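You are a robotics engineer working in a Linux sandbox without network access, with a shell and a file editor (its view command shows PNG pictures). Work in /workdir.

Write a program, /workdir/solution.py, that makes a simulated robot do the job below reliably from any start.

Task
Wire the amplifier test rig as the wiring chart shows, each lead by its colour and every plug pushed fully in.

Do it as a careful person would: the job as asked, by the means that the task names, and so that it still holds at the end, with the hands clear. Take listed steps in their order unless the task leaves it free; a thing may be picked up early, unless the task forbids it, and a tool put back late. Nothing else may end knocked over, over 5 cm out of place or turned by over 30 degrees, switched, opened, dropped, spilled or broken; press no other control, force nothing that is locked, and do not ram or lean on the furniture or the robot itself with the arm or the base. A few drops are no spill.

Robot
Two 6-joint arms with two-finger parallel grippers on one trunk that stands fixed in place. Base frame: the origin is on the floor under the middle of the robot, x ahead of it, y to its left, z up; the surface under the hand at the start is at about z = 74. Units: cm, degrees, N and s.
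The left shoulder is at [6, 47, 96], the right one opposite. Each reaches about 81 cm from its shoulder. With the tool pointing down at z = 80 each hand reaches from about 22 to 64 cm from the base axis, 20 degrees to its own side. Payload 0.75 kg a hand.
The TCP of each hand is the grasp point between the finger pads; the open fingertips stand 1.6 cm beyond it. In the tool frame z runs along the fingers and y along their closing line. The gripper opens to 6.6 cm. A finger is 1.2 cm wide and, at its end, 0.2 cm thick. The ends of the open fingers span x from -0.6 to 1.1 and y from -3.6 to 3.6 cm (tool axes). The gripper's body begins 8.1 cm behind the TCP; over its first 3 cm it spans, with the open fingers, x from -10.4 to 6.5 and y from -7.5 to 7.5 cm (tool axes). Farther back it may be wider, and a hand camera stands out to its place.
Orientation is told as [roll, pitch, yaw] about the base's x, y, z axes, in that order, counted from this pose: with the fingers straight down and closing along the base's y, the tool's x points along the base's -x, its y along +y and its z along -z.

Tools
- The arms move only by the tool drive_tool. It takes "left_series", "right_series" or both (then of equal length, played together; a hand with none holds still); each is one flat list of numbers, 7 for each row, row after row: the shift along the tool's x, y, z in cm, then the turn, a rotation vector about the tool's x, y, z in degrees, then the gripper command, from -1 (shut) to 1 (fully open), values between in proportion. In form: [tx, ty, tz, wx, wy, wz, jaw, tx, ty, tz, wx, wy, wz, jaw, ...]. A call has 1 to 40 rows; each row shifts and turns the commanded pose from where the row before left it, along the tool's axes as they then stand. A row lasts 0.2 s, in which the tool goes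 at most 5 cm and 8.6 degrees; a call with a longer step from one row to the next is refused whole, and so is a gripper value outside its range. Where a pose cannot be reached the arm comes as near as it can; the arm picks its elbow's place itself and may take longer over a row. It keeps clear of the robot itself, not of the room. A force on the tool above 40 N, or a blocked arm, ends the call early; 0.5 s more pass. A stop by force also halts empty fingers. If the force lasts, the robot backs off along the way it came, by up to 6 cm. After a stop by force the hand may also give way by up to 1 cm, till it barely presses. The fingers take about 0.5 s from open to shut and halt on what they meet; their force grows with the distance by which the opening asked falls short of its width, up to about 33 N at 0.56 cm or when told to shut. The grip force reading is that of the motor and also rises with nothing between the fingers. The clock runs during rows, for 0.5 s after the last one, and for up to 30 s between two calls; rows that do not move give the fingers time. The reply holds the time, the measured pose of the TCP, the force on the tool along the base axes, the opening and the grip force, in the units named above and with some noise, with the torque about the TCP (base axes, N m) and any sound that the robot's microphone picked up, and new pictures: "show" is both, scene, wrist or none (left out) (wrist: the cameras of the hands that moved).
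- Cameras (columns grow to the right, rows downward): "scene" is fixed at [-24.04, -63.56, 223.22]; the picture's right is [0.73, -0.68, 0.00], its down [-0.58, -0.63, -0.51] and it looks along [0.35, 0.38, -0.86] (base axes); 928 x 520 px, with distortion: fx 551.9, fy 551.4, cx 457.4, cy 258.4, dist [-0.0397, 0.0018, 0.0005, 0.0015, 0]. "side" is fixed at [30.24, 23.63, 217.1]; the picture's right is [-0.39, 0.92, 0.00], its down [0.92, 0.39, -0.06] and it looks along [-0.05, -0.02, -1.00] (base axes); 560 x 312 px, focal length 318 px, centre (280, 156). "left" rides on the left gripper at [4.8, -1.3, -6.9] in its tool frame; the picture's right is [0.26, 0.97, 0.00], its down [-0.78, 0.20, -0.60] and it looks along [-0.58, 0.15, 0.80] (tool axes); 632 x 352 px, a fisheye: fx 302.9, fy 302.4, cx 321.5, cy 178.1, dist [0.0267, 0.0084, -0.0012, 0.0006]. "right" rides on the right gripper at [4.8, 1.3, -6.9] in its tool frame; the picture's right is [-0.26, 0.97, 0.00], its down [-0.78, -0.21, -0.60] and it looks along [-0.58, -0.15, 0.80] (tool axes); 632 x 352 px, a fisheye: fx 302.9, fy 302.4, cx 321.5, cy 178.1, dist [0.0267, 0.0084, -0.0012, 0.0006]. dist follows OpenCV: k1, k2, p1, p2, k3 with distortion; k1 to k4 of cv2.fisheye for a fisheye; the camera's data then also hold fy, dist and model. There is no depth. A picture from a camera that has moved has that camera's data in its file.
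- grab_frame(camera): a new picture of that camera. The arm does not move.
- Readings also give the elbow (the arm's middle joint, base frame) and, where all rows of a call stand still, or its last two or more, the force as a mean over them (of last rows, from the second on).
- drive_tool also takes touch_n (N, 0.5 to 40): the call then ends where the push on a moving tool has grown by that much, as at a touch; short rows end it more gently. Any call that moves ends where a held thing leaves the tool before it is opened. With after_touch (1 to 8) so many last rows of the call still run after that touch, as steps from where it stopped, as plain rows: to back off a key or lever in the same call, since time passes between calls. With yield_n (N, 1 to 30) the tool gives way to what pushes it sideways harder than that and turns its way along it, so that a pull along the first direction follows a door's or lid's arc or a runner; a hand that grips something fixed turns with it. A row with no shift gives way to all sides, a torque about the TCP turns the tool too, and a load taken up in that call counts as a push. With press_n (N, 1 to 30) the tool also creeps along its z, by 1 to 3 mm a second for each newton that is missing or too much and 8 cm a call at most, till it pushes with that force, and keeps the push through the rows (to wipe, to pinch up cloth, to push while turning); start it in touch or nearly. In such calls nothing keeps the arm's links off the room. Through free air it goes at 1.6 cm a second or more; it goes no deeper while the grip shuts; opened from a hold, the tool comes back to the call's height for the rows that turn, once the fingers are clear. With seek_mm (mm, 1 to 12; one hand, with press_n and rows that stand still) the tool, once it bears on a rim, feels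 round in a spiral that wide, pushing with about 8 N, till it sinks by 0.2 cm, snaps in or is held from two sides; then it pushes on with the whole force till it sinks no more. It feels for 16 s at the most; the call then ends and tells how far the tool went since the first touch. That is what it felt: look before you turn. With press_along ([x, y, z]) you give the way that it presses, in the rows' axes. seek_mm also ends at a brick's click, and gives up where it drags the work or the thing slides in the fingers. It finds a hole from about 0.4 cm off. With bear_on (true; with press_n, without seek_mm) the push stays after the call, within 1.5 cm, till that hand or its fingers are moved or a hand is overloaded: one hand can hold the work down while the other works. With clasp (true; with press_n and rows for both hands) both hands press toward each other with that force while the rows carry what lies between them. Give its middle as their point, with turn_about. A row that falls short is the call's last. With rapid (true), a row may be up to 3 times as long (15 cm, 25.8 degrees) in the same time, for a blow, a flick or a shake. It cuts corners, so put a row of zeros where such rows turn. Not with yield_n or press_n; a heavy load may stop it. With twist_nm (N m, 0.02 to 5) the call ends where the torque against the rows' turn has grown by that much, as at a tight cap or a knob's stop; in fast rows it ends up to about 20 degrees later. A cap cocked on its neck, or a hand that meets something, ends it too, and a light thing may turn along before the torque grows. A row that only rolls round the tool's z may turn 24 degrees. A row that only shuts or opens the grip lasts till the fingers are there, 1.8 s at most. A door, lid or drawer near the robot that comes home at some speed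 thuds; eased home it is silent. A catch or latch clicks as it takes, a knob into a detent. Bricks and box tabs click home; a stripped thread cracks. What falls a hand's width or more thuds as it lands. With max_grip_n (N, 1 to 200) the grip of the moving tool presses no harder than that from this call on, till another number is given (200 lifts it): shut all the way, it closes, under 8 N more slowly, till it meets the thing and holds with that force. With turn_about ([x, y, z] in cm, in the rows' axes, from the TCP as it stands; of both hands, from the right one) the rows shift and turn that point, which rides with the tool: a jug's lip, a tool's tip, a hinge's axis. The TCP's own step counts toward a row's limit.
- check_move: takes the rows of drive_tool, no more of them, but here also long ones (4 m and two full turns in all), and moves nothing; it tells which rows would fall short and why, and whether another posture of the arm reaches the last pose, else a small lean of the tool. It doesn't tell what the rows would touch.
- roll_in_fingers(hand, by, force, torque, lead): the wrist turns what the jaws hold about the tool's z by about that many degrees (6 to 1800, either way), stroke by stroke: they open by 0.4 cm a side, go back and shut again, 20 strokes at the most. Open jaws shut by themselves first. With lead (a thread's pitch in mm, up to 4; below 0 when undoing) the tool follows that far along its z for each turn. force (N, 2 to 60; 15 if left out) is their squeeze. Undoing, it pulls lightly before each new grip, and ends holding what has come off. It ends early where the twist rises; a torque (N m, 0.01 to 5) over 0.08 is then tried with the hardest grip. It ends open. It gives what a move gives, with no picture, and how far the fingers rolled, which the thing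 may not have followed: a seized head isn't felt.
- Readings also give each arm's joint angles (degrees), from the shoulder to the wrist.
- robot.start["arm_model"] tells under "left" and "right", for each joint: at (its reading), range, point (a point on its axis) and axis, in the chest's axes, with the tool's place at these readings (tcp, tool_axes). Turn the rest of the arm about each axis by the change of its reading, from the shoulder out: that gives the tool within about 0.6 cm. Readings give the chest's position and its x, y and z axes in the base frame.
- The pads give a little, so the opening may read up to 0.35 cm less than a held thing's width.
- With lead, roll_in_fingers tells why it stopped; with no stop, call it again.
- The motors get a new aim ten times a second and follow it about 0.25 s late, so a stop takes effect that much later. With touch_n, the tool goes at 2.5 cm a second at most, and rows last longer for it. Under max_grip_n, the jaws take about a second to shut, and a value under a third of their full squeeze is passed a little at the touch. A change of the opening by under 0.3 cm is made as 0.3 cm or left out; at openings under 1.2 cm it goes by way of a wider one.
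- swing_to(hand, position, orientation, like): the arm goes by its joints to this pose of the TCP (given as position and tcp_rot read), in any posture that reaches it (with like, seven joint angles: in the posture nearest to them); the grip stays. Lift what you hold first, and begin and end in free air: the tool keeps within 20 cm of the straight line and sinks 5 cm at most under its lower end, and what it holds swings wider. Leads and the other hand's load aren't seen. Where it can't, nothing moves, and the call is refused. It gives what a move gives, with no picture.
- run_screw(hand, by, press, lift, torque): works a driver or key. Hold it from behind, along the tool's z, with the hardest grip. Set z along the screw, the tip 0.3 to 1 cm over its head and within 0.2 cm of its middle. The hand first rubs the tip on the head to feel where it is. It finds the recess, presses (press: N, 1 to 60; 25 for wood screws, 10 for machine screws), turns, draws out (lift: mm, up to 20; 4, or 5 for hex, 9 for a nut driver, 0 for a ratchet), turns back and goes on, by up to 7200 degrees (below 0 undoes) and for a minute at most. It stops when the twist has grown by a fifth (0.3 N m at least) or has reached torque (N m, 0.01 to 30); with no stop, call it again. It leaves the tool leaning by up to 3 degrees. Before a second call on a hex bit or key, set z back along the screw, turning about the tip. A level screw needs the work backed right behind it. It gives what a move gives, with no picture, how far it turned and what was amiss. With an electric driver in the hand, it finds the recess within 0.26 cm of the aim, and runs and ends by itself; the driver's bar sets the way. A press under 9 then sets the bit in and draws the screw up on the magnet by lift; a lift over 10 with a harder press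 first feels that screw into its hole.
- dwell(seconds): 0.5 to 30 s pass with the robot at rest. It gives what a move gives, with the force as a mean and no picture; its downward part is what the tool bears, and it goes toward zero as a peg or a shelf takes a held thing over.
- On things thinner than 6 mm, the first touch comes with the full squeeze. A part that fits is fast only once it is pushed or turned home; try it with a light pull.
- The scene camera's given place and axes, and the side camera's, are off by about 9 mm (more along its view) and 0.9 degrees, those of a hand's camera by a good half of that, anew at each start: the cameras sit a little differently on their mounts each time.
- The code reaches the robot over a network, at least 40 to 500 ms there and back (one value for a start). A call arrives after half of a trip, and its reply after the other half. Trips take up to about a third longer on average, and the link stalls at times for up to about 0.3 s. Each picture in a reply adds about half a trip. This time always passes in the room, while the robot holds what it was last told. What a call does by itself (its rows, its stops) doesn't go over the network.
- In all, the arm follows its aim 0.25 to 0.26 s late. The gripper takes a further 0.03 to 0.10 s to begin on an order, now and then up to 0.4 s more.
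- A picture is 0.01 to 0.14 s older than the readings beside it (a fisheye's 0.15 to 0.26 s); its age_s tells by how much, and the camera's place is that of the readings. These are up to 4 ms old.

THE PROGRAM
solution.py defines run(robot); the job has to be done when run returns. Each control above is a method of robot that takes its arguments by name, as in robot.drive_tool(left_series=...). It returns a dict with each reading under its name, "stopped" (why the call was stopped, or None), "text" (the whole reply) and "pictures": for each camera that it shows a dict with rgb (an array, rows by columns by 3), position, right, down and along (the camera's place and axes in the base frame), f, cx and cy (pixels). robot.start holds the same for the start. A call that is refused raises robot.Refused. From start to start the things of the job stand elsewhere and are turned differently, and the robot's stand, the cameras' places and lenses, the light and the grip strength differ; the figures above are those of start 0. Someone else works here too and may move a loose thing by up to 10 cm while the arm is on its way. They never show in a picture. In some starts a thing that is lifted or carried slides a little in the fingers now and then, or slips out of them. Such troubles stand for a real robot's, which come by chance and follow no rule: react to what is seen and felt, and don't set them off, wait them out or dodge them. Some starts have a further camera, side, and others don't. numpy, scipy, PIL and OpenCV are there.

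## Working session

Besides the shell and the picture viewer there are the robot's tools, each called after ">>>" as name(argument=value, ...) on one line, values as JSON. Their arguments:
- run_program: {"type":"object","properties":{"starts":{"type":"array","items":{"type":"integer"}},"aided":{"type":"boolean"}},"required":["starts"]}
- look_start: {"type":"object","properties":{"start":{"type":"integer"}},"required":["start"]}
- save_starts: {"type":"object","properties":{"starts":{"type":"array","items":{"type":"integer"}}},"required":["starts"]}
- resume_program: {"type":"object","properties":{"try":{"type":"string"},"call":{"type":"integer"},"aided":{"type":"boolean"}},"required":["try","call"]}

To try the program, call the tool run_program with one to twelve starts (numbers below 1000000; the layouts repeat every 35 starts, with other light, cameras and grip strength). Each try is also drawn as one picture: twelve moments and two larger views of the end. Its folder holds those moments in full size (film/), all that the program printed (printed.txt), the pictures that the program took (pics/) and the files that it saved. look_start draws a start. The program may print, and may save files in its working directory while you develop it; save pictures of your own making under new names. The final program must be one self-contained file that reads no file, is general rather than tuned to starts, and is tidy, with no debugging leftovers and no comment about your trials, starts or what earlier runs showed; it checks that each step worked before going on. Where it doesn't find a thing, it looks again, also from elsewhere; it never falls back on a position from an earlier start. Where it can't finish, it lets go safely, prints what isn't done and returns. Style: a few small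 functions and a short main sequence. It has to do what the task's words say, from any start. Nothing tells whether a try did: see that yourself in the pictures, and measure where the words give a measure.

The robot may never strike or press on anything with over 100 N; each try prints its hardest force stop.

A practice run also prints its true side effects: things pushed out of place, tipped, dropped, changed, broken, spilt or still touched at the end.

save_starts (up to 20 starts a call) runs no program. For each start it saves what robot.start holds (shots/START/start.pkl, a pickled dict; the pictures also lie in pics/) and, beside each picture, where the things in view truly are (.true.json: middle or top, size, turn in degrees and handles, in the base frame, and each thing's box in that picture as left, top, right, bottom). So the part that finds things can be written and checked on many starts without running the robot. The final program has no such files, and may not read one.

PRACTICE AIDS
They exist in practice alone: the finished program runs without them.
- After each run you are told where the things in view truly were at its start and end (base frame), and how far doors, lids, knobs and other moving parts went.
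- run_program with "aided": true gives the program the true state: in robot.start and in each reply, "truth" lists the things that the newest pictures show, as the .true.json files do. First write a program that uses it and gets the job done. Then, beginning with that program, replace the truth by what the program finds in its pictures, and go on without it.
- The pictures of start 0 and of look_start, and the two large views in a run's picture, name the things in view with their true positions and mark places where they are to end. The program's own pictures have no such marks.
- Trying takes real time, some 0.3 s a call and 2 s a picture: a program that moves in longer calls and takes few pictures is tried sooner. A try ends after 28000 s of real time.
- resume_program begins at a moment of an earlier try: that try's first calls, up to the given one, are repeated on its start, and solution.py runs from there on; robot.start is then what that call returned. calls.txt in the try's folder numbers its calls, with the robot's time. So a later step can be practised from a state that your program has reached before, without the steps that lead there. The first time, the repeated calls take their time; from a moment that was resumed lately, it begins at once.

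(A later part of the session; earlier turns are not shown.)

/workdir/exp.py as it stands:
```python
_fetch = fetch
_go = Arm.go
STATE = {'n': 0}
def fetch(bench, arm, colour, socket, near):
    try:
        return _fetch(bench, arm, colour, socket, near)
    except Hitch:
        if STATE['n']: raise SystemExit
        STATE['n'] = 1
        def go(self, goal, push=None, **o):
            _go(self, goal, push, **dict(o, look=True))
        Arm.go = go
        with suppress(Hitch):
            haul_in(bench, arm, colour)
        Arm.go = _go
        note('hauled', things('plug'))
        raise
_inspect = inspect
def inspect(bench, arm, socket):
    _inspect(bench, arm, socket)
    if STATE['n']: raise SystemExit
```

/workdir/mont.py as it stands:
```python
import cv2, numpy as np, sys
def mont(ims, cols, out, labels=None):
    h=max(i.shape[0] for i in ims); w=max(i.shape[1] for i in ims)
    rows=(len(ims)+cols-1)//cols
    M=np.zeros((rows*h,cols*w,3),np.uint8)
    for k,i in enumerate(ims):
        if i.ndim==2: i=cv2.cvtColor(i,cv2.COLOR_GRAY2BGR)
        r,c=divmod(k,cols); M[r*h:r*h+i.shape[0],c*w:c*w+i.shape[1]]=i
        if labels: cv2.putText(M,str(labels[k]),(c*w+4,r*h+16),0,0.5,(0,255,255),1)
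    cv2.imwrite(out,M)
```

```bash
cd /workdir && sed -n 760,1227p solution.py
```

```text
    rise(*arms)
    move({arm: mirrored(arm, (34, 45, 94), pitch=5) for arm in arms})


# ---------------------------------------------------------------- moving and holding the rig

def finger_at(rig, position, pitch, roll):
    """A tool pose at a place in the rig's frame, leaning back and then sideways."""
    return rig @ pose(position, roll=roll) @ hand((0, 0, 0), pitch=pitch)


def ends_of(rig):
    return placed(rig, [(0, 35, 0), (0, -35, 0)])[:, 0]


def contact(bench, arm, out):
    """The tool's pose in the rig's frame with the shut fingers at the back (out = 1) or front of an end unit."""
    def touch(pitch):
        spot = (12, 33.3, 8) if out > 0 else (-.9, 34, 7.6)
        return finger_at(np.eye(4), np.multiply(spot, (1, arm.sign, 1)), pitch, -20 * arm.sign * (out > 0))

    pitches = (-25, -15) if out > 0 else (-28, -20, -10)
    return touch(*first_lean(arm, lambda pitch: bench.rig @ pose((out, 0, 0)) @ touch(pitch), product(pitches)))


def with_ends(rig, left, right):
    """The rig with the fronts of its ends at these x."""
    return pose(((left + right) / 2, rig[1, 3], TABLE), yaw=np.degrees((right - left) / 70))


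def shove(bench, arms, out, goal):
    """Slide the rig to the goal with fingers at the back (out = 1) or front of these arms' end units."""
    def poses(rig, gap=0, up=0):
        return {arm: rig @ pose((gap * out, 0, up)) @ touch for arm, touch in contacts.items()}

    park(*bench.arms)
    contacts, start = {arm: contact(bench, arm, out) for arm in arms}, bench.rig
    for arm in arms:
        arm.jaws = 0
    over_top, clear, speed, push = (-1.2, 1.3, .7, (-5.5, 0, 0)) if out > 0 else (2.2, 2.2, .3, (7, 0, 3))
    for gap, up in ((over_top, 6), (clear, 2.6), (clear, 0)):
        move(poses(start, gap, up))
    move(poses(start, clear - .9), speed=.5)
    with suppress(Hitch):
        for rig in (start, goal):
            move(poses(rig), dict.fromkeys(arms, push), speed=speed, batch=8)
    ways = [arm.tool[0, 3] - poses(start)[arm][0, 3] if arm in arms else 0 for arm in bench.arms]
    bench.rig = with_ends(start, *ends_of(start) + ways)
    move(poses(bench.rig, clear), speed=1.5)
    move(poses(bench.rig, clear - .3, 6))


def slide_rig(bench, wanted, short=2):
    """Bring the fronts of the rig's ends to these x, or at most `short` nearer, looking after each shove."""
    for _ in range(8):
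        ends = ends_of(bench.rig)
        out = 1 if max(ends - wanted) > 2 else -1
        excess = (ends - wanted) * out
        if max(excess) <= (2 if out > 0 else short):
            return
        arms = list(compress(bench.arms, excess > 1))
        with suppress(Hitch):
            shove(bench, arms, out, with_ends(bench.rig, *np.where(excess > 1, wanted, ends)))
        locate_rig(bench, arms[0])
    raise Hitch('the rig could not be moved')


def hook_over(bench, arm, socket):
    """Lay the shut fingers on the rig's back edge, as near to the socket as the arm reaches."""
    def hook(y, back, gap=0, z=6.5):
        return finger_at(bench.rig, (back + 1.5 + gap, y, z), -17, -33 * arm.sign)

    spots = [(y, back) for left, right, _, back, _ in UNITS[1:-1]
             for y in np.linspace(right + 1, left - 1, 9) - arm.sign * .5 if (y - SOCKETS[socket]) * arm.sign > 8]
    y, back = first_lean(arm, hook, sorted(spots, key=lambda spot: spot[0] * arm.sign), elbow=62)
    if norm((arm.tool - hook(y, back))[:3, 3] * (1, .5, 1)) > 1.6:
        rise(arm)
        arm.jaws = 0
        arm.go(shifted(hook(y, back, -1, 13), y=5 * arm.sign))
        arm.go(shifted(hook(y, back, .5, 9), y=arm.sign), speed=2)
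        arm.go(hook(y, back, .3), speed=1)
    return hook(y, back)


def brace(bench, arm, socket, more=0):
    """Hold the rig down and toward the robot: the harder the farther from the socket, as the force reading allows."""
    hook = hook_over(bench, arm, socket)
    lever = abs(placed(inv(bench.rig), hook[:3, 3])[1] - SOCKETS[socket])
    way, most = np.array([-.7, 0, -1]), max(np.clip(.75 * lever, 14, 26), arm.braced + more)
    for push in np.arange(max(10, arm.braced + 4), most + 1, 4):
        if arm.braced and norm(arm.force) > 27:
            break
        try:
            arm.bear(push * way)
        except Hitch:
            arm.bear((push - 5) * way)
            arm.braced = push - 5
            break
        arm.braced = push


# ---------------------------------------------------------------- taking a plug

# Grips as (distance behind the body, pitch, roll). The rough ones only serve to move a plug to a better place.
ROUGH_GRIPS = [(back, pitch, roll) for back in (0, 5, 9) for roll in (0, 20, -20, 35, -35) for pitch in (-15, 0, 15)]
# The hand's outline with nearly shut fingers: depth along the tool, half width, and reach along -x and +x.
HAND_OUTLINE = np.array([(-11, 8, 11, 7), (-7.6, 8, 11, 7), (-7, 6.2, 6.4, 7), (-3.4, 5.5, 2.6, 7),
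                         (-2.5, 3.5, 2.1, 2.1), (1.6, 1.8, .6, 1.2)])


def loose(bench, view, plugs):
    """Those of the plugs that lie beside the rig and are not a plugged one seen against the table."""
    eye, kept = view.camera[:3, 3], []
    for plug in plugs:
        middle = placed(plug.pose, (1.35, 0, 0))
        x, y, _ = placed(inv(bench.rig), middle)
        above = placed(inv(bench.rig), middle + (eye - middle) * (SOCKET_Z - RADIUS) / (eye[2] - middle[2]))
        if not (x > -1 and abs(y) < 38) and all(np.hypot(above[0] + 2, above[1] - SOCKETS[socket]) > 2
                                                 for socket, colour in bench.plugged.items() if colour == plug.colour):
            kept.append(plug)
    return kept


def search(bench, arm, colour, near):
    """The loose plugs of this colour as seen from one place after another, beginning with `near`."""
    spots = [np.array((x, bench.home[1, 3] + y * arm.sign)) for x, y in product((26, 37), (14, 31, 48, 64))]
    for spot in [near] + sorted(spots, key=lambda spot: norm(spot - near)):
        with suppress(Hitch):
            rise(arm)
            arm.jaws = 6.6
            arm.go(hand((*spot, 96), pitch=15), look=True)
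            view = arm.view()
            plugs = loose(bench, view, find_plugs(view, colour, spot + (5, 0), 22))[:2]
            yield sorted(plugs, key=lambda plug: .15 * abs(plug.pose[0, 3] - 24) - plug.score
                         if norm(plugs[0].pose[:2, 3] - plugs[-1].pose[:2, 3]) < 8 else 0)


def arm_for(bench, colour):
    return bench.arms[SOCKETS[CHART[colour][0]] < 0]


def store(bench, arm):
    """Where this arm's loose leads are looked for first."""
    return np.array([30, bench.home[1, 3] + 58 * arm.sign])


def next_lead(bench, colours):
    """The first of these leads, or another of them that lies across one of its plugs."""
    arm = arm_for(bench, colours[0])
    plugs = next(search(bench, arm, colours[0], store(bench, arm)), [])
    return next((plug.under for plug in plugs if plug.under in colours), colours[0])


def gripping(pitch, roll=0):
    """The tool's pose in a plug's frame, with the pads on its body and their ends on the table."""
    tip, tilt = placed(hand((0, 0, 0), pitch=pitch), (.78, 0, 1.6)), np.radians(abs(roll))
    beyond = (RADIUS - (RADIUS + .2) * np.sin(tilt)) / np.cos(tilt)
    return pose(roll=roll) @ hand((.8 - tip[0], 0, -tip[2] - beyond), pitch=pitch)


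def over(arm, plug, back, pitch, roll):
    """The tool's pose for gripping a lying plug, turned a little where the wrist's range ends."""
    turn = wrapped(heading(plug) - arm.bearing(plug))
    return plug @ pose((1.3 - back, 0, 0), yaw=np.clip(turn, -163, 163) - turn) @ pose((-1.3, 0, 0)) @ gripping(pitch, roll)


def choose_grip(bench, arm, plug, grips):
    """The first grip in which the hand reaches the plug and keeps clear of the rig and its plugs."""
    plugged = [(x, SOCKETS[socket], SOCKET_Z) for socket in bench.plugged for x in (-2, -3, -4)]
    wall = placed(bench.home, grid(np.arange(-40, 10, 2), [-82], np.arange(0, 14, 2)).reshape(-1, 3))
    obstacles = np.r_[placed(bench.rig, [*RIG_EDGES[:, 0], *plugged]), wall]

    def is_clear(grip):
        x, y, z = placed(inv(over(arm, plug, *grip)), obstacles).T
        side, ahead, behind = (np.interp(z, HAND_OUTLINE[:, 0], size, right=0) for size in HAND_OUTLINE.T[1:])
        return not np.any((abs(y) < side) & (-ahead < x) & (x < behind))

    return first_lean(arm, lambda *grip: over(arm, plug, *grip), filter(is_clear, grips))


def look_closely(bench, arm, plug, grips):
    """Follow the plug with the hand right above it until it lies still there; gives its pose and a grip."""
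    rise(arm, height=10)
    where, arm.jaws = plug.pose, 4.2
    grip = choose_grip(bench, arm, where, grips)
    arm.go(shifted(over(arm, where, *grip) @ pose((0, 0, -5)), z=6))
    for _ in range(4):
        arm.go(over(arm, where, *grip) @ pose((0, 0, -5)), look=True)
        view = arm.view()
        found = loose(bench, view, find_plugs(view, plug.colour, placed(where, (1.35, 0, 0)), 6, .35))
        if not found:
            break
        last, where = where, min((p.pose for p in found), key=lambda T: norm(difference(T, where)))
        if norm(difference(where, last) * (1, 1, 1, 0, 0, 5)) < 1.5:
            return where, grip
        grip = choose_grip(bench, arm, where, grips)
    raise Hitch(f'the {plug.colour} plug is not where it was seen')


def take(arm, plug, back, pitch, roll):
    """Grip the plug, or its cable at `back` behind it, and lift it; sets the tool's pose in the plug's frame."""
    goal, arm.jaws = over(arm, plug, back, pitch, roll), 2.4
    for up in (2.2, 1.3, .7):
        arm.go(shifted(goal, z=up), speed=2 if up > 2 else .5)
    arm.jaws = 1.7
    arm.go(goal, push=(0, 0, -3), speed=.5)
    if arm.force[2] > 14:
        arm.ease(down=3)
    arm.set_jaws(0)
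    tool = arm.tool
    table = min(placed(tool, [(.78, .72, 1.6), (.78, -.72, 1.6)])[:, 2].min(), TABLE + .1)
    middle = tool[:3, 3] + tool[:3, 2] * (table + RADIUS - tool[2, 3]) / tool[2, 2]
    held = pose(middle, yaw=facing(tool))
    held = held @ pose((placed(inv(held), plug[:3, 3])[0] - back, 0, 0), roll=roll)
    if not (arm.holds() or back):  # a cable is too thin to show in the opening
        arm.set_jaws(2.4)
        raise Hitch('the plug was missed')
    arm.grip = inv(held) @ tool
    arm.go(shifted(tool, z=3), speed=1.5)


def let_go(arm):
    """Ease off, open a little and draw the fingers back along themselves."""
    arm.ease()
    tool, arm.grip = arm.tool, None
    arm.set_jaws(1.9)
    arm.go(tool @ pose((0, 0, -3.5)), speed=1.5)


def resting_place(bench, arm, colour):
    """Where a plug of this lead lies well in reach, outside its first socket."""
    return bench.rig @ pose((-7.5, SOCKETS[CHART[colour][0]] + 20 * arm.sign, RADIUS))


def put_down(bench, arm, colour):
    """Lay the held plug on the table in line with its cable, to be taken anew."""
    yaw = 60 if colour in bench.plugged.values() else -90
    spot = resting_place(bench, arm, colour) @ pose((-2, 2 * arm.sign, 0), yaw=yaw * arm.sign)
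    with suppress(Hitch):
        x, y, _ = placed(inv(bench.rig), arm.tool[:3, 3])
        if x > -5 and abs(y) < 38:
            arm.go(shifted(arm.tool, x=-3), speed=1)
        rise(arm, height=11)
        for up in (9, 1.5, .2):
            arm.go(shifted(spot, z=up) @ arm.grip, speed=3)
    let_go(arm)


def haul_in(bench, arm, colour):
    """Bring a lead's free end in from the table's edge: push the rig back and lift the lead by its cable."""
    slide_rig(bench, ends_of(bench.home))
    socket = bench.rig @ pose((0, SOCKETS[CHART[colour][0]], 0))
    (x, y, _), arm.jaws = placed(socket, (-21, 0, 0)), 6.6
    arm.go(hand((x - 2, y, 94), pitch=15), look=True)
    across = likeness(table_contrast(arm.view(), (x - 8, y - 8), (16, 16))[0], colour)[76:85].mean(0)
    if across.max() > .3:
        cable = pose((x, y - 8 + across.argmax() * PIXEL, TABLE + RADIUS))
        with suppress(Hitch):
            take(arm, cable, *choose_grip(bench, arm, cable, [(.5, 0, 0), (.5, 15, 0)]))
            for spot in ((-16, 1, 11), (-9, 6, 15), (-7, 13, 3)):
                arm.go(socket @ mirrored(arm, spot), speed=1.2)
        let_go(arm)


# ---------------------------------------------------------------- plugging it in

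# Places of a plug's rear shoulder: pin on the socket's rim, caught in its mouth, and fully in.
RIM, HALF_IN, HOME = -4.6, -3.45, -2.75
# Pushes (N) into the socket, to the arm's own side and up, that wiggle a plug which sticks.
WIGGLE = [(42, -5, 2), (42, 0, 5), (42, 4, 0), (42, -2, -4)]


def holding_at(arm, rig, socket, x, y=0, z=0):
    """The tool's pose with the held plug before the socket; the hand rolls toward a far-off shoulder."""
    def rolled(roll, *shift):
        return rig @ pose(np.add(shift, (0, SOCKETS[socket], SOCKET_Z)), roll=-roll * arm.sign) @ arm.grip

    rolls = (roll for elbow in (70, 60, 35) for roll in range(0, 50, 10) if arm.reaches(rolled(roll, HOME, 0, 0), elbow))
    return rolled(next(rolls, 40), x, y, z)


def is_tall(socket):
    return abs(SOCKETS[socket]) > 23


def carry(bench, arm, socket, first):
    """Bring the held plug along the front of the rig. By its first plug a lead is lifted clear of the others
    and laid out where its second plug is in reach."""
    def before_rig(x, y, z, pitch, yaw):
        return bench.rig @ hand((x, np.clip(y, -58, 58), z), pitch=pitch, yaw=yaw)

    y, turn = placed(inv(bench.rig), arm.tool[:3, 3])[1], arm.coordinates(arm.joints)[5]
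    way, yaw = [before_rig(-4, y - 4 * arm.sign, 11.5, 0, turn / 2)], -75 * arm.sign * first
    if first:
        way = [before_rig(-8, y, 42, 0, yaw), before_rig(-6, SOCKETS[socket] + 29 * arm.sign, 42, 0, yaw)]
    for goal in (shifted(arm.tool, z=6), *way, before_rig(-4, SOCKETS[socket] + 7 * arm.sign, 11.5, -5, yaw)):
        arm.go(goal, speed=3)
        if not arm.holds():
            raise Hitch('the plug slipped out')


def present(bench, arm, socket, slack):
    """Hold the plug where its socket is in view, and take its pose in the fingers anew if its tip is off by `slack`."""
    arm.go(holding_at(arm, bench.rig, socket, -8, z=5), speed=3, look=True)
    if not arm.holds():
        raise Hitch('the plug slipped out')
    seen = seen_grip(arm)
    off = placed(arm.grip @ inv(seen), (4.3, 0, 0)) - (4.3, 0, 0)
    if norm(off * (.6, 1, 1)) > slack:
        arm.grip = seen
    if not (8 if is_tall(socket) else -2) < np.degrees(np.arcsin(arm.grip[0, 2])) < 36:
        raise Hitch('the plug has turned in the fingers')


def depth(bench, arm):
    """How far in the held plug's shoulder is at the least, by the hand's place and by a new picture."""
    tool = inv(close_up(bench, arm)) @ arm.tool
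    felt, seen = (placed(tool @ inv(grip), (2.7, 0, 0))[0] - 2.7 for grip in (arm.grip, seen_grip(arm)))
    return min(felt, seen + .15)


def line_up(arm, goal, way):
    """Glide down to the goal along the way, in short steps that make up for the joints' friction."""
    for _ in range(3):
        for back, up in ((2.4, 1.6), (1.4, .8), (.6, .3), (0, 0)):
            arm.go(shifted(goal, *(0, 0, up) - back * way), speed=2 if back > 2 else .4)
        if norm(np.cross(arm.tool[:3, 3] - goal[:3, 3], way)) < .2:
            return


def press(bench, arm, socket, pushes, wiggle=()):
    """Press on and a little down, ever harder, until the plug snaps in or the grip or the rig gives way."""
    start, way = arm.tool[:3, 3], bench.rig[:3, 0]
    with suppress(Hitch):
        for push, aside, up in [*product(pushes, [0], [0]), *wiggle]:
            if not arm.snapped and (arm.tool[:3, 3] - start) @ way < 1.3:
                if not arm.other.braced:
                    brace(bench, arm.other, socket)
                share, bias = min(.8 * push, 26), min(push / 3, 9) * arm.tool[:3, 2] + (0, aside * arm.sign, up)
                arm.bear(share * way + bias, (push - share) * way, hold=2)


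def set_in(bench, arm, socket):
    """Slide the held plug's pin into the socket's mouth; on the rim, look again and try a little aside."""
    for tried, (y, z) in enumerate(((0, 0), (0, 0), (0, .3), (0, -.3), (.3, 0), (-.3, 0))):
        present(bench, arm, socket, .12 if tried else .25)
        with suppress(Hitch):
            rig = sight_rig(bench, arm)
            line_up(arm, holding_at(arm, rig, socket, RIM - .3, y, z), rig[:3, 0])
            arm.go(holding_at(arm, rig, socket, RIM + .5, y, z), push=rig[:3, 0], speed=.4)
            arm.go(holding_at(arm, rig, socket, HALF_IN, y, z), push=4 * rig[:3, 0], speed=.4)
        for push in (18, 27):
            press(bench, arm, socket, [push])
            reached = HOME if arm.snapped else depth(bench, arm)
            if reached > HALF_IN - .35:
                return
            if reached < RIM + .4:
                break
        arm.go(holding_at(arm, bench.rig, socket, RIM - 1.5), speed=.7)
    raise Hitch('the plug does not go in')


def move_grip(bench, arm, socket, shoulder, opening, way):
    """Let a half-set plug go, and grip again where this way of (back, up) from the first grip ends."""
    arm.ease()
    rig = close_up(bench, arm)
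    arm.set_jaws(opening)
    for back, up in way:
        arm.go(holding_at(arm, rig, socket, shoulder - back, z=up), speed=.5)
    arm.set_jaws(0)


def press_from_behind(bench, arm, socket):
    """Press a half-set plug by its shoulder; failing that, take its body again, which shows if it is still there."""
    arm.ease()
    shoulder = min(depth(bench, arm), HALF_IN + .25)
    if shoulder > HALF_IN - .3 and not arm.snapped:
        with suppress(Hitch):
            for back in (1.95, 2.35):
                move_grip(bench, arm, socket, shoulder, 1.9, ((back + .75, 0), (back + .35, 0), (back, 0)))
                if not arm.holds():
                    break
            brace(bench, arm.other, socket, more=4 * is_tall(socket))
            press(bench, arm, socket, (18, 27, 34, 40, 45), WIGGLE)
        if not arm.snapped:
            move_grip(bench, arm, socket, shoulder, 2.6, ((1.6, 1.2), (.7, .5), (0, 0)))
    if not (arm.snapped or shoulder > HALF_IN - .3 and arm.holds()):
        raise Hitch('the plug is not in its socket')


def plug_in(bench, arm, socket):
    """Set the held plug in its socket, press it home and let go; tells whether it snapped in."""
    arm.snapped = False
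    set_in(bench, arm, socket)
    for _ in range(6):
        if not arm.snapped:
            press(bench, arm, socket, (24, 30, 35, 40, 45), WIGGLE)
        if not arm.snapped:
            press_from_behind(bench, arm, socket)
    with suppress(Hitch):
        let_go(arm)
    return arm.snapped


def inspect(bench, arm, socket):
    arm.jaws = 6.6
    arm.go(finger_at(bench.rig, (-2, SOCKETS[socket] + 3 * arm.sign, 12), -5, -15 * arm.sign), look=True)
    sight_rig(bench, arm)


def fetch(bench, arm, colour, socket, near):
    """Find and take a plug of this colour; tells whether it is held fit to be plugged in."""
    pitches = (-20, -15, -10) if is_tall(socket) else (-15, -8, -2)
    grips = [(0, pitch, roll) for roll in (0, 10, -10, 20, -20) for pitch in pitches]
    for plugs in search(bench, arm, colour, near):
        for choice, plug in product((grips, grips + ROUGH_GRIPS), plugs):
            with suppress(Hitch):
                where, grip = look_closely(bench, arm, plug, choice)
                take(arm, where, *grip)
                return grip in grips
    raise Hitch(f'no loose {colour} plug was found')


def connect(bench, colour, socket):
    """Put one plug of this lead into the socket, trying anew after each hitch."""
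    arm, station = arm_for(bench, colour), np.clip(bench.home[0, 3] - 12, 38, 42)
    first = colour not in bench.plugged.values()
    near = store(bench, arm) if first else resting_place(bench, arm, colour)[:2, 3]
    for tried in range(5):
        if arm.time > TIME_LIMIT:
            break
        with suppress(Hitch):
            slide_rig(bench, station, short=3)
            rise(arm)
            arm.go(hand((*near, 96), pitch=15))
            brace(bench, arm.other, socket)
            if fetch(bench, arm, colour, socket, near):
                carry(bench, arm, socket, first)
                seated = plug_in(bench, arm, socket)
                bench.plugged[socket] = colour
                with suppress(Hitch):
                    inspect(bench, arm, socket)
                return seated
        with suppress(Hitch):
            if arm.grip is not None:
                near = resting_place(bench, arm, colour)[:2, 3]
                put_down(bench, arm, colour)
            elif tried == 1 and not first:
                haul_in(bench, arm, colour)
            locate_rig(bench, arm)
    return False


def run(robot):
    bench, colours = Bench(robot), list(CHART)
    try:
        survey(bench)
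        while colours:
            colour = next_lead(bench, colours)
            colours.remove(colour)
            for socket in CHART[colour]:
                if not connect(bench, colour, socket):
                    print(f'Not done: the {colour} lead is not fully in {socket}')
        slide_rig(bench, ends_of(bench.home))
    except Hitch as hitch:
        print('Not done:', hitch)
    with suppress(Hitch):
        park(*bench.arms)
```

>>> run_program(starts=[128,129,130,131,132,133,134,135,136,137,138,139], aided=false)

```text
start 128: the program ran to its end; ended at 1257 s after 725 calls; force stops 5, the hardest at 40 N; side effects: none; picture: runs/053_start128/film.png
truly, at the start (base frame, cm): patch lead middle [46.7, 67.8, 74.2]; banana plug middle [43.1, 57.0, 74.6], turned 172.0 degrees; banana plug middle [46.9, 56.5, 74.6], turned 172.0 degrees; patch lead middle [32.3, 74.7, 74.2]; banana plug middle [33.6, 63.4, 74.6], turned -164.0 degrees; banana plug middle [37.2, 64.5, 74.6], turned -164.0 degrees; patch lead middle [45.2, 75.6, 74.3]; banana plug middle [42.0, 64.1, 74.6], turned 177.0 degrees; banana plug middle [47.0, 64.8, 74.6], turned 172.0 degrees; patch lead middle [25.2, -69.9, 74.2]; jack plug middle [26.5, -59.8, 74.6], turned -28.0 degrees; jack plug middle [29.8, -61.6, 74.6], turned -28.0 degrees; patch lead middle [33.9, -67.1, 74.2]; banana plug middle [34.4, -55.7, 74.6], turned -12.0 degrees; banana plug middle [38.1, -56.5, 74.6], turned -12.0 degrees; patch lead middle [43.5, -66.3, 74.2]
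truly, at the end (base frame, cm): patch lead middle [39.4, 30.7, 76.0]; banana plug middle [50.2, 26.1, 78.3], turned -90.0 degrees; banana plug middle [50.1, 35.4, 78.4], turned -90.0 degrees; patch lead middle [40.1, 18.5, 76.0]; banana plug middle [50.2, 22.1, 78.3], turned -90.0 degrees; banana plug middle [50.2, 14.7, 78.3], turned -90.0 degrees; patch lead middle [45.7, 26.2, 78.5]; banana plug middle [50.1, 11.1, 78.3], turned -90.0 degrees; banana plug middle [50.2, 39.8, 78.4], turned 89.0 degrees; patch lead middle [42.0, 0.0, 76.6]; jack plug middle [50.1, -9.1, 78.3], turned -91.0 degrees; jack plug middle [50.0, 6.9, 78.3], turned -89.0 degrees; patch lead middle [42.0, -8.4, 76.8]; banana plug middle [50.2, -19.4, 78.3], turned -90.0 degrees; banana plug middle [50.1, 2.7, 78.3], turned -90.0 degrees; patch lead middle [42.0, -12.2, 76.8]

start 129: the program ran to its end; ended at 996 s after 517 calls; force stops 0; side effects: none; picture: runs/053_start129/film.png
truly, at the start (base frame, cm): patch lead middle [31.5, 65.4, 74.2]; banana plug middle [25.6, 55.7, 74.6], turned 159.0 degrees; banana plug middle [29.2, 54.3, 74.6], turned 159.0 degrees; patch lead middle [27.1, 78.4, 74.4]; banana plug middle [20.5, 69.0, 74.6], turned 158.0 degrees; banana plug middle [24.1, 67.5, 74.6], turned 152.0 degrees; patch lead middle [33.4, 78.4, 74.2]; banana plug middle [38.6, 67.7, 74.6], turned -146.0 degrees; banana plug middle [40.9, 70.9, 74.6], turned -153.0 degrees; patch lead middle [23.1, -69.1, 74.2]; jack plug middle [22.6, -57.8, 74.6], turned -7.0 degrees; jack plug middle [26.4, -58.3, 74.6], turned -7.0 degrees; patch lead middle [31.1, -74.9, 74.3]; banana plug middle [28.6, -65.3, 74.6], turned 15.0 degrees; banana plug middle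 [32.3, -64.3, 74.6], turned 16.0 degrees; patch lead middle [35.0, -65.7, 74.2]
truly, at the end (base frame, cm): patch lead middle [34.9, 24.9, 75.9]; banana plug middle [45.6, 20.7, 78.3], turned -90.0 degrees; banana plug middle [45.5, 30.0, 78.3], turned -90.0 degrees; patch lead middle [35.9, 14.0, 76.4]; banana plug middle [45.5, 9.3, 78.3], turned -90.0 degrees; banana plug middle [45.6, 16.7, 78.3], turned -90.0 degrees; patch lead middle [38.6, 20.0, 77.6]; banana plug middle [45.6, 34.4, 78.3], turned -89.0 degrees; banana plug middle [45.6, 5.8, 78.3], turned -90.0 degrees; patch lead middle [37.7, -6.1, 76.3]; jack plug middle [45.5, 1.5, 78.3], turned -90.0 degrees; jack plug middle [45.5, -14.4, 78.3], turned -90.0 degrees; patch lead middle [37.8, -14.9, 77.1]; banana plug middle [45.6, -24.7, 78.3], turned -90.0 degrees; banana plug middle [45.6, -2.7, 78.3], turned -90.0 degrees; patch lead middle [37.8, -17.5, 77.5]

start 130: the program ran to its end; ended at 1185 s after 571 calls; force stops 1, the hardest at 40 N; side effects: none; picture: runs/053_start130/film.png
truly, at the start (base frame, cm): patch lead middle [22.3, 67.0, 74.2]; banana plug middle [25.8, 56.2, 74.6], turned -152.0 degrees; banana plug middle [29.1, 57.9, 74.6], turned -152.0 degrees; patch lead middle [20.6, 80.7, 74.3]; banana plug middle [21.2, 69.4, 74.6], turned -168.0 degrees; banana plug middle [24.9, 70.2, 74.6], turned -168.0 degrees; patch lead middle [33.0, 65.8, 74.2]; banana plug middle [34.1, 54.4, 74.6], turned -165.0 degrees; banana plug middle [37.8, 55.4, 74.6], turned -165.0 degrees; patch lead middle [21.4, -71.4, 74.2]; jack plug middle [19.6, -60.3, 74.6], turned -1.0 degrees; jack plug middle [23.4, -60.4, 74.6], turned -1.0 degrees; patch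 lead middle [32.8, -69.6, 74.4]; banana plug middle [28.0, -59.1, 74.6], turned 17.0 degrees; banana plug middle [31.9, -58.4, 74.6], turned 11.0 degrees; patch lead middle [35.3, -66.5, 74.2]
truly, at the end (base frame, cm): patch lead middle [35.0, 25.6, 76.0]; banana plug middle [45.6, 21.0, 78.3], turned -90.0 degrees; banana plug middle [45.7, 30.3, 78.3], turned -90.0 degrees; patch lead middle [35.9, 14.4, 76.4]; banana plug middle [45.6, 9.6, 78.3], turned -90.0 degrees; banana plug middle [45.6, 17.0, 78.3], turned -90.0 degrees; patch lead middle [38.3, 20.4, 77.6]; banana plug middle [45.7, 34.7, 78.3], turned -90.0 degrees; banana plug middle [45.5, 6.0, 78.3], turned -91.0 degrees; patch lead middle [37.4, -6.1, 76.2]; jack plug middle [45.4, 1.8, 78.3], turned -90.0 degrees; jack plug middle [45.3, -14.2, 78.3], turned -91.0 degrees; patch lead middle [37.1, -13.5, 76.8]; banana plug middle [45.3, -24.5, 78.3], turned -91.0 degrees; banana plug middle [45.4, -2.4, 78.3], turned -90.0 degrees; patch lead middle [37.2, -17.3, 76.8]

start 131: the program ran to its end; ended at 820 s after 496 calls; force stops 2, the hardest at 40 N; side effects: none; picture: runs/053_start131/film.png
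truly, at the start (base frame, cm): patch lead middle [37.3, 73.1, 74.2]; banana plug middle [34.1, 62.1, 74.6], turned 173.0 degrees; banana plug middle [38.0, 61.8, 74.6], turned 174.0 degrees; patch lead middle [20.3, 75.3, 74.2]; banana plug middle [24.2, 64.7, 74.6], turned -150.0 degrees; banana plug middle [27.5, 66.5, 74.6], turned -150.0 degrees; patch lead middle [39.7, 82.3, 74.3]; banana plug middle [41.0, 71.1, 74.6], turned -165.0 degrees; banana plug middle [44.9, 72.0, 74.6], turned -162.0 degrees; patch lead middle [18.9, -68.2, 74.2]; jack plug middle [20.7, -57.1, 74.6], turned -19.0 degrees; jack plug middle [24.3, -58.3, 74.6], turned -19.0 degrees; patch lead middle [29.7, -62.9, 74.2]; banana plug middle [29.4, -51.5, 74.6], turned -8.0 degrees; banana plug middle [33.2, -52.1, 74.6], turned -8.0 degrees; patch lead middle [38.1, -67.9, 74.2]
truly, at the end (base frame, cm): patch lead middle [34.9, 30.1, 75.8]; banana plug middle [45.4, 25.7, 78.3], turned -90.0 degrees; banana plug middle [45.6, 35.0, 78.3], turned -90.0 degrees; patch lead middle [35.4, 18.3, 76.0]; banana plug middle [45.5, 21.7, 78.3], turned -90.0 degrees; banana plug middle [45.5, 14.3, 78.3], turned -91.0 degrees; patch lead middle [38.7, 25.0, 77.7]; banana plug middle [45.6, 39.4, 78.4], turned -90.0 degrees; banana plug middle [45.4, 10.7, 78.3], turned -91.0 degrees; patch lead middle [37.5, -1.2, 76.1]; jack plug middle [45.3, 6.5, 78.3], turned -90.0 degrees; jack plug middle [45.2, -9.5, 78.3], turned -91.0 degrees; patch lead middle [37.2, -8.7, 76.8]; banana plug middle [45.2, -19.8, 78.3], turned -91.0 degrees; banana plug middle [45.4, 2.3, 78.3], turned -90.0 degrees; patch lead middle [37.1, -12.5, 76.8]

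start 132: the program ran to its end; ended at 1374 s after 706 calls; force stops 0; side effects: none; picture: runs/053_start132/film.png
truly, at the start (base frame, cm): patch lead middle [23.6, 72.6, 74.2]; banana plug middle [25.9, 61.5, 74.6], turned -159.0 degrees; banana plug middle [29.4, 62.9, 74.6], turned -159.0 degrees; patch lead middle [41.2, 78.0, 74.2]; banana plug middle [34.5, 68.9, 74.6], turned 153.0 degrees; banana plug middle [37.9, 67.2, 74.6], turned 153.0 degrees; patch lead middle [45.3, 67.6, 74.2]; banana plug middle [39.5, 57.8, 74.6], turned 159.0 degrees; banana plug middle [43.0, 56.4, 74.6], turned 159.0 degrees; patch lead middle [31.3, -61.6, 74.3]; jack plug middle [26.4, -51.6, 74.6], turned 18.0 degrees; jack plug middle [29.7, -50.5, 74.6], turned 12.0 degrees; patch lead middle [35.7, -63.9, 74.3]; banana plug middle [35.9, -53.2, 74.6], turned -13.0 degrees; banana plug middle [38.1, -52.4, 74.6], turned -4.0 degrees; patch lead middle [43.5, -66.3, 74.2]
truly, at the end (base frame, cm): patch lead middle [40.0, 30.1, 75.8]; banana plug middle [50.6, 26.1, 78.3], turned -90.0 degrees; banana plug middle [50.6, 35.4, 78.3], turned -90.0 degrees; patch lead middle [40.4, 18.5, 76.0]; banana plug middle [50.5, 22.1, 78.3], turned -90.0 degrees; banana plug middle [50.5, 14.7, 78.3], turned -90.0 degrees; patch lead middle [43.7, 25.4, 77.5]; banana plug middle [50.6, 39.8, 78.4], turned -90.0 degrees; banana plug middle [50.5, 11.1, 78.3], turned -90.0 degrees; patch lead middle [41.8, -1.0, 76.1]; jack plug middle [50.4, -9.1, 78.3], turned -91.0 degrees; jack plug middle [50.3, 6.9, 78.3], turned -90.0 degrees; patch lead middle [42.7, -8.2, 76.8]; banana plug middle [50.4, -19.4, 78.3], turned -90.0 degrees; banana plug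 middle [50.5, 2.7, 78.3], turned -90.0 degrees; patch lead middle [42.8, -12.0, 76.6]

start 133: the program ran to its end; ended at 993 s after 482 calls; force stops 0; side effects: none; picture: runs/053_start133/film.png
truly, at the start (base frame, cm): patch lead middle [39.6, 60.6, 74.2]; banana plug middle [36.7, 50.2, 74.6], turned 161.0 degrees; banana plug middle [40.3, 49.0, 74.6], turned 161.0 degrees; patch lead middle [24.9, 71.1, 74.2]; banana plug middle [23.1, 59.9, 74.6], turned -179.0 degrees; banana plug middle [26.9, 59.9, 74.6], turned -179.0 degrees; patch lead middle [40.5, 75.7, 74.2]; banana plug middle [42.4, 64.4, 74.6], turned -161.0 degrees; banana plug middle [46.0, 65.7, 74.6], turned -161.0 degrees; patch lead middle [24.1, -74.3, 74.3]; jack plug middle [20.3, -63.6, 74.6], turned 10.0 degrees; jack plug middle [24.1, -63.1, 74.6], turned 9.0 degrees; patch lead middle [29.4, -75.5, 74.3]; banana plug middle [28.8, -64.5, 74.6], turned -5.0 degrees; banana plug middle [32.0, -64.2, 74.6], turned -5.0 degrees; patch lead middle [35.0, -78.2, 74.2]
truly, at the end (base frame, cm): patch lead middle [35.4, 19.0, 75.9]; banana plug middle [45.9, 15.7, 78.3], turned -91.0 degrees; banana plug middle [46.0, 24.9, 78.3], turned -91.0 degrees; patch lead middle [35.7, 8.3, 76.0]; banana plug middle [45.8, 11.6, 78.3], turned -91.0 degrees; banana plug middle [45.7, 4.3, 78.3], turned -91.0 degrees; patch lead middle [38.7, 15.1, 77.2]; banana plug middle [46.1, 29.3, 78.3], turned -90.0 degrees; banana plug middle [45.6, 0.7, 78.3], turned -91.0 degrees; patch lead middle [37.6, -11.2, 76.3]; jack plug middle [45.5, -3.5, 78.3], turned -91.0 degrees; jack plug middle [45.2, -19.5, 78.3], turned -91.0 degrees; patch lead middle [37.2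, -18.9, 76.9]; banana plug middle [45.5, -7.8, 78.3], turned 90.0 degrees; banana plug middle [45.2, -29.8, 78.3], turned 89.0 degrees; patch lead middle [37.8, -22.4, 76.6]

start 134: the program ran to its end; ended at 902 s after 558 calls; force stops 1, the hardest at 40 N; side effects: none; picture: runs/053_start134/film.png
truly, at the start (base frame, cm): patch lead middle [30.9, 65.7, 74.3]; banana plug middle [31.4, 54.4, 74.6], turned -171.0 degrees; banana plug middle [35.1, 55.1, 74.6], turned -171.0 degrees; patch lead middle [24.9, 72.7, 74.3]; banana plug middle [25.6, 61.6, 74.6], turned -170.0 degrees; banana plug middle [28.4, 61.7, 74.6], turned -173.0 degrees; patch lead middle [35.8, 74.5, 74.3]; banana plug middle [32.2, 63.2, 74.6], turned 171.0 degrees; banana plug middle [37.6, 63.3, 74.6], turned 179.0 degrees; patch lead middle [26.5, -70.1, 74.2]; jack plug middle [25.8, -58.9, 74.6], turned -6.0 degrees; jack plug middle [29.6, -59.3, 74.6], turned -6.0 degrees; patch lead middle [38.1, -67.1, 74.2]; banana plug middle [33.8, -57.4, 74.6], turned 29.0 degrees; banana plug middle [37.1, -55.6, 74.6], turned 29.0 degrees; patch lead middle [43.8, -74.0, 74.2]
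truly, at the end (base frame, cm): patch lead middle [40.0, 24.7, 75.9]; banana plug middle [50.6, 20.2, 78.3], turned -90.0 degrees; banana plug middle [50.6, 29.5, 78.3], turned -90.0 degrees; patch lead middle [40.4, 12.6, 76.0]; banana plug middle [50.5, 16.2, 78.3], turned -90.0 degrees; banana plug middle [50.5, 8.8, 78.3], turned -91.0 degrees; patch lead middle [43.9, 19.5, 77.7]; banana plug middle [50.7, 33.9, 78.3], turned -90.0 degrees; banana plug middle [50.5, 5.2, 78.3], turned -91.0 degrees; patch lead middle [41.6, -6.9, 76.1]; jack plug middle [50.1, -15.0, 78.3], turned -91.0 degrees; jack plug middle [50.2, 1.0, 78.3], turned -90.0 degrees; patch lead middle [42.1, -14.5, 76.9]; banana plug middle [50.3, -25.3, 78.3], turned -91.0 degrees; banana plug middle [50.4, -3.2, 78.3], turned -90.0 degrees; patch lead middle [41.7, -18.3, 77.0]

start 135: the program ran to its end; ended at 979 s after 586 calls; force stops 0; side effects: none; picture: runs/053_start135/film.png
truly, at the start (base frame, cm): patch lead middle [35.8, 78.5, 74.2]; banana plug middle [29.2, 69.4, 74.6], turned 159.0 degrees; banana plug middle [32.6, 67.6, 74.6], turned 153.0 degrees; patch lead middle [19.3, 73.7, 74.2]; banana plug middle [20.6, 62.4, 74.6], turned -164.0 degrees; banana plug middle [24.3, 63.5, 74.6], turned -164.0 degrees; patch lead middle [38.2, 81.5, 74.5]; banana plug middle [38.1, 69.6, 74.6], turned -170.0 degrees; banana plug middle [42.4, 71.3, 74.6], turned -174.0 degrees; patch lead middle [22.7, -73.5, 74.2]; jack plug middle [20.6, -62.4, 74.6], turned 1.0 degrees; jack plug middle [24.4, -62.4, 74.6], turned 1.0 degrees; patch lead middle [33.0, -72.3, 74.3]; banana plug middle [29.4, -60.2, 74.6], turned 12.0 degrees; banana plug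 middle [33.8, -62.4, 74.6], turned 18.0 degrees; patch lead middle [37.9, -73.6, 74.3]
truly, at the end (base frame, cm): patch lead middle [36.3, 21.5, 76.1]; banana plug middle [45.5, 20.9, 78.3], turned -90.0 degrees; banana plug middle [45.5, 30.2, 78.3], turned -89.0 degrees; patch lead middle [35.9, 13.8, 76.3]; banana plug middle [45.5, 9.5, 78.3], turned -90.0 degrees; banana plug middle [45.5, 16.9, 78.3], turned -90.0 degrees; patch lead middle [38.1, 20.3, 77.4]; banana plug middle [45.4, 34.6, 78.4], turned -89.0 degrees; banana plug middle [45.5, 5.9, 78.3], turned -91.0 degrees; patch lead middle [37.4, -6.4, 76.2]; jack plug middle [45.4, 1.7, 78.3], turned -90.0 degrees; jack plug middle [45.4, -14.3, 78.3], turned -90.0 degrees; patch lead middle [37.8, -13.7, 76.3]; banana plug middle [45.4, -24.6, 78.3], turned -90.0 degrees; banana plug middle [45.5, -2.5, 78.3], turned -90.0 degrees; patch lead middle [38.3, -17.2, 77.6]

start 136: the program ran to its end; ended at 1326 s after 659 calls; force stops 1, the hardest at 40 N; side effects: none; picture: runs/053_start136/film.png
truly, at the start (base frame, cm): patch lead middle [30.7, 61.3, 74.2]; banana plug middle [27.3, 50.5, 74.6], turned 172.0 degrees; banana plug middle [31.1, 49.9, 74.6], turned 172.0 degrees; patch lead middle [42.2, 57.9, 74.2]; banana plug middle [37.1, 47.7, 74.6], turned 163.0 degrees; banana plug middle [40.8, 46.7, 74.6], turned 163.0 degrees; patch lead middle [47.9, 73.4, 74.2]; banana plug middle [44.3, 62.5, 74.6], turned 171.0 degrees; banana plug middle [48.1, 62.0, 74.6], turned 171.0 degrees; patch lead middle [27.9, -78.6, 74.2]; jack plug middle [26.9, -67.5, 74.6], turned -2.0 degrees; jack plug middle [30.7, -67.7, 74.6], turned -2.0 degrees; patch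 lead middle [40.1, -78.5, 74.3]; banana plug middle [34.5, -68.2, 74.6], turned 22.0 degrees; banana plug middle [36.5, -68.5, 74.6], turned 30.0 degrees; patch lead middle [43.9, -76.3, 74.3]
truly, at the end (base frame, cm): patch lead middle [40.0, 19.7, 75.9]; banana plug middle [50.6, 15.3, 78.3], turned -90.0 degrees; banana plug middle [50.7, 24.6, 78.3], turned -90.0 degrees; patch lead middle [36.9, 17.5, 75.0]; banana plug middle [50.6, 11.3, 78.3], turned -90.0 degrees; banana plug middle [38.1, 33.2, 74.6], turned -23.0 degrees; patch lead middle [43.6, 14.7, 77.3]; banana plug middle [50.7, 29.0, 78.3], turned -90.0 degrees; banana plug middle [50.5, 0.3, 78.3], turned -91.0 degrees; patch lead middle [41.8, -11.9, 76.3]; jack plug middle [50.3, -19.9, 78.3], turned -91.0 degrees; jack plug middle [50.4, -3.9, 78.3], turned -90.0 degrees; patch lead middle [43.6, -21.7, 78.8]; banana plug middle [50.3, -30.2, 78.3], turned -91.0 degrees; banana plug middle [50.5, -8.1, 78.3], turned -90.0 degrees; patch lead middle [41.2, -22.7, 76.1]
Not done: the yellow lead is not fully in DC +

start 137: the program ran to its end; ended at 901 s after 540 calls; force stops 1, the hardest at 40 N; side effects: none; picture: runs/053_start137/film.png
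truly, at the start (base frame, cm): patch lead middle [28.9, 71.9, 74.6]; banana plug middle [29.1, 60.6, 74.6], turned -170.0 degrees; banana plug middle [32.8, 61.3, 74.6], turned -170.0 degrees; patch lead middle [33.2, 82.9, 74.2]; banana plug middle [26.5, 73.7, 74.6], turned 154.0 degrees; banana plug middle [29.9, 72.0, 74.6], turned 154.0 degrees; patch lead middle [47.0, 80.9, 74.2]; banana plug middle [43.2, 70.2, 74.6], turned 170.0 degrees; banana plug middle [47.0, 69.5, 74.6], turned 170.0 degrees; patch lead middle [23.2, -68.6, 74.2]; jack plug middle [25.5, -57.6, 74.6], turned -22.0 degrees; jack plug middle [29.0, -59.0, 74.6], turned -22.0 degrees; patch lead middle [36.1, -70.1, 74.3]; banana plug middle [34.9, -59.9, 74.6], turned -2.0 degrees; banana plug middle [38.6, -60.0, 74.6], turned -2.0 degrees; patch lead middle [42.2, -63.7, 74.2]
truly, at the end (base frame, cm): patch lead middle [41.4, 26.6, 76.2]; banana plug middle [50.3, 26.4, 78.3], turned -90.0 degrees; banana plug middle [50.2, 35.7, 78.3], turned -89.0 degrees; patch lead middle [40.2, 18.8, 76.0]; banana plug middle [50.2, 22.4, 78.3], turned -90.0 degrees; banana plug middle [50.3, 15.0, 78.3], turned -90.0 degrees; patch lead middle [42.9, 25.8, 77.2]; banana plug middle [50.2, 40.1, 78.4], turned -89.0 degrees; banana plug middle [50.2, 11.4, 78.3], turned -90.0 degrees; patch lead middle [41.7, -0.7, 76.1]; jack plug middle [50.3, -8.8, 78.3], turned -90.0 degrees; jack plug middle [50.2, 7.2, 78.3], turned -89.0 degrees; patch lead middle [43.2, -9.1, 77.4]; banana plug middle [50.3, -19.1, 78.3], turned -90.0 degrees; banana plug middle [50.3, 3.0, 78.3], turned -89.0 degrees; patch lead middle [42.3, -11.9, 76.9]

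start 138: the program ran to its end; ended at 1507 s after 933 calls; force stops 4, the hardest at 40 N; side effects: none; picture: runs/053_start138/film.png
truly, at the start (base frame, cm): patch lead middle [34.2, 90.7, 74.2]; banana plug middle [32.7, 79.4, 74.6], turned -178.0 degrees; banana plug middle [36.5, 79.5, 74.6], turned -178.0 degrees; patch lead middle [40.3, 76.8, 74.2]; banana plug middle [34.2, 67.2, 74.6], turned 157.0 degrees; banana plug middle [37.7, 65.7, 74.6], turned 157.0 degrees; patch lead middle [51.5, 87.6, 74.2]; banana plug middle [46.1, 77.5, 74.6], turned 161.0 degrees; banana plug middle [49.7, 76.3, 74.6], turned 161.0 degrees; patch lead middle [30.2, -57.1, 74.2]; jack plug middle [28.4, -46.0, 74.6], turned 0.0 degrees; jack plug middle [32.2, -46.0, 74.6], turned 0.0 degrees; patch lead middle [40.9, -61.7, 74.4]; banana plug middle [34.1, -52.8, 74.6], turned 24.0 degrees; banana plug middle [37.4, -50.8, 74.6], turned 22.0 degrees; patch lead middle [43.3, -61.5, 74.4]
truly, at the end (base frame, cm): patch lead middle [39.4, 36.4, 75.8]; banana plug middle [50.2, 32.2, 78.3], turned -90.0 degrees; banana plug middle [50.1, 41.5, 78.3], turned -90.0 degrees; patch lead middle [40.1, 24.6, 76.0]; banana plug middle [50.2, 28.2, 78.3], turned -90.0 degrees; banana plug middle [50.2, 20.8, 78.3], turned -90.0 degrees; patch lead middle [42.7, 31.4, 77.3]; banana plug middle [49.7, 45.8, 78.3], turned -89.0 degrees; banana plug middle [50.2, 17.2, 78.3], turned -90.0 degrees; patch lead middle [41.6, 5.0, 76.0]; jack plug middle [50.3, -3.0, 78.3], turned -90.0 degrees; jack plug middle [50.2, 13.0, 78.3], turned -89.0 degrees; patch lead middle [42.4, -2.7, 76.9]; banana plug middle [50.3, -13.3, 78.3], turned -90.0 degrees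; banana plug middle [50.3, 8.8, 78.3], turned -89.0 degrees; patch lead middle [44.2, -7.2, 76.6]
Not done: the black lead is not fully in supply -

start 139: the program ran to its end; ended at 852 s after 543 calls; force stops 0; side effects: none; picture: runs/053_start139/film.png
truly, at the start (base frame, cm): patch lead middle [37.9, 65.3, 74.4]; banana plug middle [32.3, 55.6, 74.6], turned 158.0 degrees; banana plug middle [35.8, 54.2, 74.6], turned 158.0 degrees; patch lead middle [24.0, 82.4, 74.2]; banana plug middle [21.8, 71.2, 74.6], turned 179.0 degrees; banana plug middle [25.6, 71.2, 74.6], turned 179.0 degrees; patch lead middle [32.4, 78.4, 74.2]; banana plug middle [33.5, 67.1, 74.6], turned -165.0 degrees; banana plug middle [37.2, 68.1, 74.6], turned -165.0 degrees; patch lead middle [16.8, -73.7, 74.2]; jack plug middle [15.1, -62.5, 74.6], turned -10.0 degrees; jack plug middle [18.8, -63.1, 74.6], turned -10.0 degrees; patch lead middle [26.9, -66.8, 74.2]; banana plug middle [22.8, -56.1, 74.6], turned 11.0 degrees; banana plug middle [26.6, -55.4, 74.6], turned 11.0 degrees; patch lead middle [37.2, -70.5, 74.2]
truly, at the end (base frame, cm): patch lead middle [29.9, 24.9, 75.9]; banana plug middle [40.5, 20.9, 78.3], turned -90.0 degrees; banana plug middle [40.5, 30.2, 78.3], turned -90.0 degrees; patch lead middle [30.9, 14.4, 76.4]; banana plug middle [40.5, 9.5, 78.3], turned -90.0 degrees; banana plug middle [40.5, 16.9, 78.3], turned -90.0 degrees; patch lead middle [33.8, 20.2, 77.5]; banana plug middle [40.6, 34.6, 78.3], turned -90.0 degrees; banana plug middle [40.5, 5.9, 78.3], turned -91.0 degrees; patch lead middle [32.1, -6.8, 76.2]; jack plug middle [40.4, 1.7, 78.3], turned -90.0 degrees; jack plug middle [40.3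, -14.3, 78.3], turned -90.0 degrees; patch lead middle [32.2, -13.5, 76.8]; banana plug middle [40.3, -24.6, 78.3], turned -91.0 degrees; banana plug middle [40.4, -2.5, 78.3], turned -90.0 degrees; patch lead middle [32.2, -17.3, 76.8]
```

```bash
cd /workdir && ls && ls runs/053_start136 runs/053_start138 && ls src && cat build.py && cat g3.py
```

```text
a1.pkl
a1.py
a2.pkl
a2.py
a3.py
a4.py
a5.pkl
a5.py
a6.npy
a6.py
a7.py
b1.py
b2.py
b3.pkl
b3.py
b4.py
b5.py
b6.pkl
b6.py
ba.pkl
ba.py
base.py
build.py
c1.pkl
c1.py
c2.py
c3.pkl
c3.py
cal.pkl
cal.py
cal2.pkl
cam.py
cr.py
cr2.py
cr3.py
d1.py
dev.py
dry.py
e1.py
e2.py
e3.py
e4.py
e5.py
e6.py
ed.py
exp.py
exp_order.py
fake.py
final_052.py
fm.py
g1.py
g2.py
g3.py
h1.py
h2.py
h3.py
h4.py
h5.py
h6.py
harvest.py
held
hv2.py
k1.py
k2.py
k3.py
kin.py
lg.py
lib.py
mont.py
mounts.pkl
ov.py
overviews.pkl
p1.py
pics
pv.py
q1.py
q2.py
q3.py
q4.npy
q4.py
q5.py
q6.py
q7.py
q8.py
q9.py
queue.txt
r1.py
replay.py
runs
s1.py
s2.py
s3.py
s4.py
shots
show.py
sm.py
solution.py
src
src_045
src_046
src_048
src_052
src_old3
src_old4
src_old5
src_old6
src_old7
st.py
start0
states
t1.py
t10.py
t11.py
t2.py
t3.py
t4.py
t5.py
t6.py
t7.py
t8.py
t9.py
tr.py
trk.py
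v
views
w1.py
w2.py
w3.py
w4.py
w5.pkl
w5.py
w6.py
xb.py
xq.py
z1.py
z2.py
z3.py
zoom.py
runs/053_start136:
calls.txt
film
film.png
pics
printed.txt
solution.py

runs/053_start138:
calls.txt
film
film.png
pics
printed.txt
solution.py
10_geometry.py
20_edges.py
30_plugs.py
40_arms.py
50_rig.py
60_leads.py
90_main.py
"""build.py [final | FOLDER CALL]"""
import sys,glob,re,os
src=''.join(open(f).read() for f in sorted(glob.glob('/workdir/src/*.py')))
if sys.argv[1:]==['final']:
    src=''.join(l for l in src.splitlines(True) if not l.lstrip().startswith('note('))
else:
    rp=('/workdir/runs/'+sys.argv[1],int(sys.argv[2])) if len(sys.argv)>2 else (None,0)
    if os.environ.get('EXP'): src+='\n\n'+open('/workdir/exp.py').read()
    src+=open('/workdir/dev.py').read()+f'REPLAY = {rp}\nLIMIT = {os.environ.get("LIMIT","(9999, 40)")}\n'
open('/workdir/solution.py','w').write(src); compile(src,'solution.py','exec'); print(len(src.splitlines()),'lines')
import sys,glob,cv2,numpy as np,json
from mont import mont
run=sys.argv[1]; ims=[];lab=[]
for d in sorted(glob.glob(f'runs/{run}_start*')):
    F=sorted(glob.glob(d+'/pics/*_right.png'),key=lambda f:int(f.split('/')[-1].split('_')[0]))
    best=None
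    for f in F[::-1]:
        p=json.load(open(f[:-4]+'.json'))['position']
        if 89<p[2]<95.5: best=f;break
    a=cv2.imread(best)[::-1,::-1][60:,60:]
    ims.append(cv2.resize(np.clip((a/255.)**.8*255,0,255).astype(np.uint8),None,fx=.9,fy=.9,interpolation=cv2.INTER_AREA)); lab.append(d.split('start')[1]+' '+best.split('/')[-1])
mont(ims,3,'v/a.png',lab)
```

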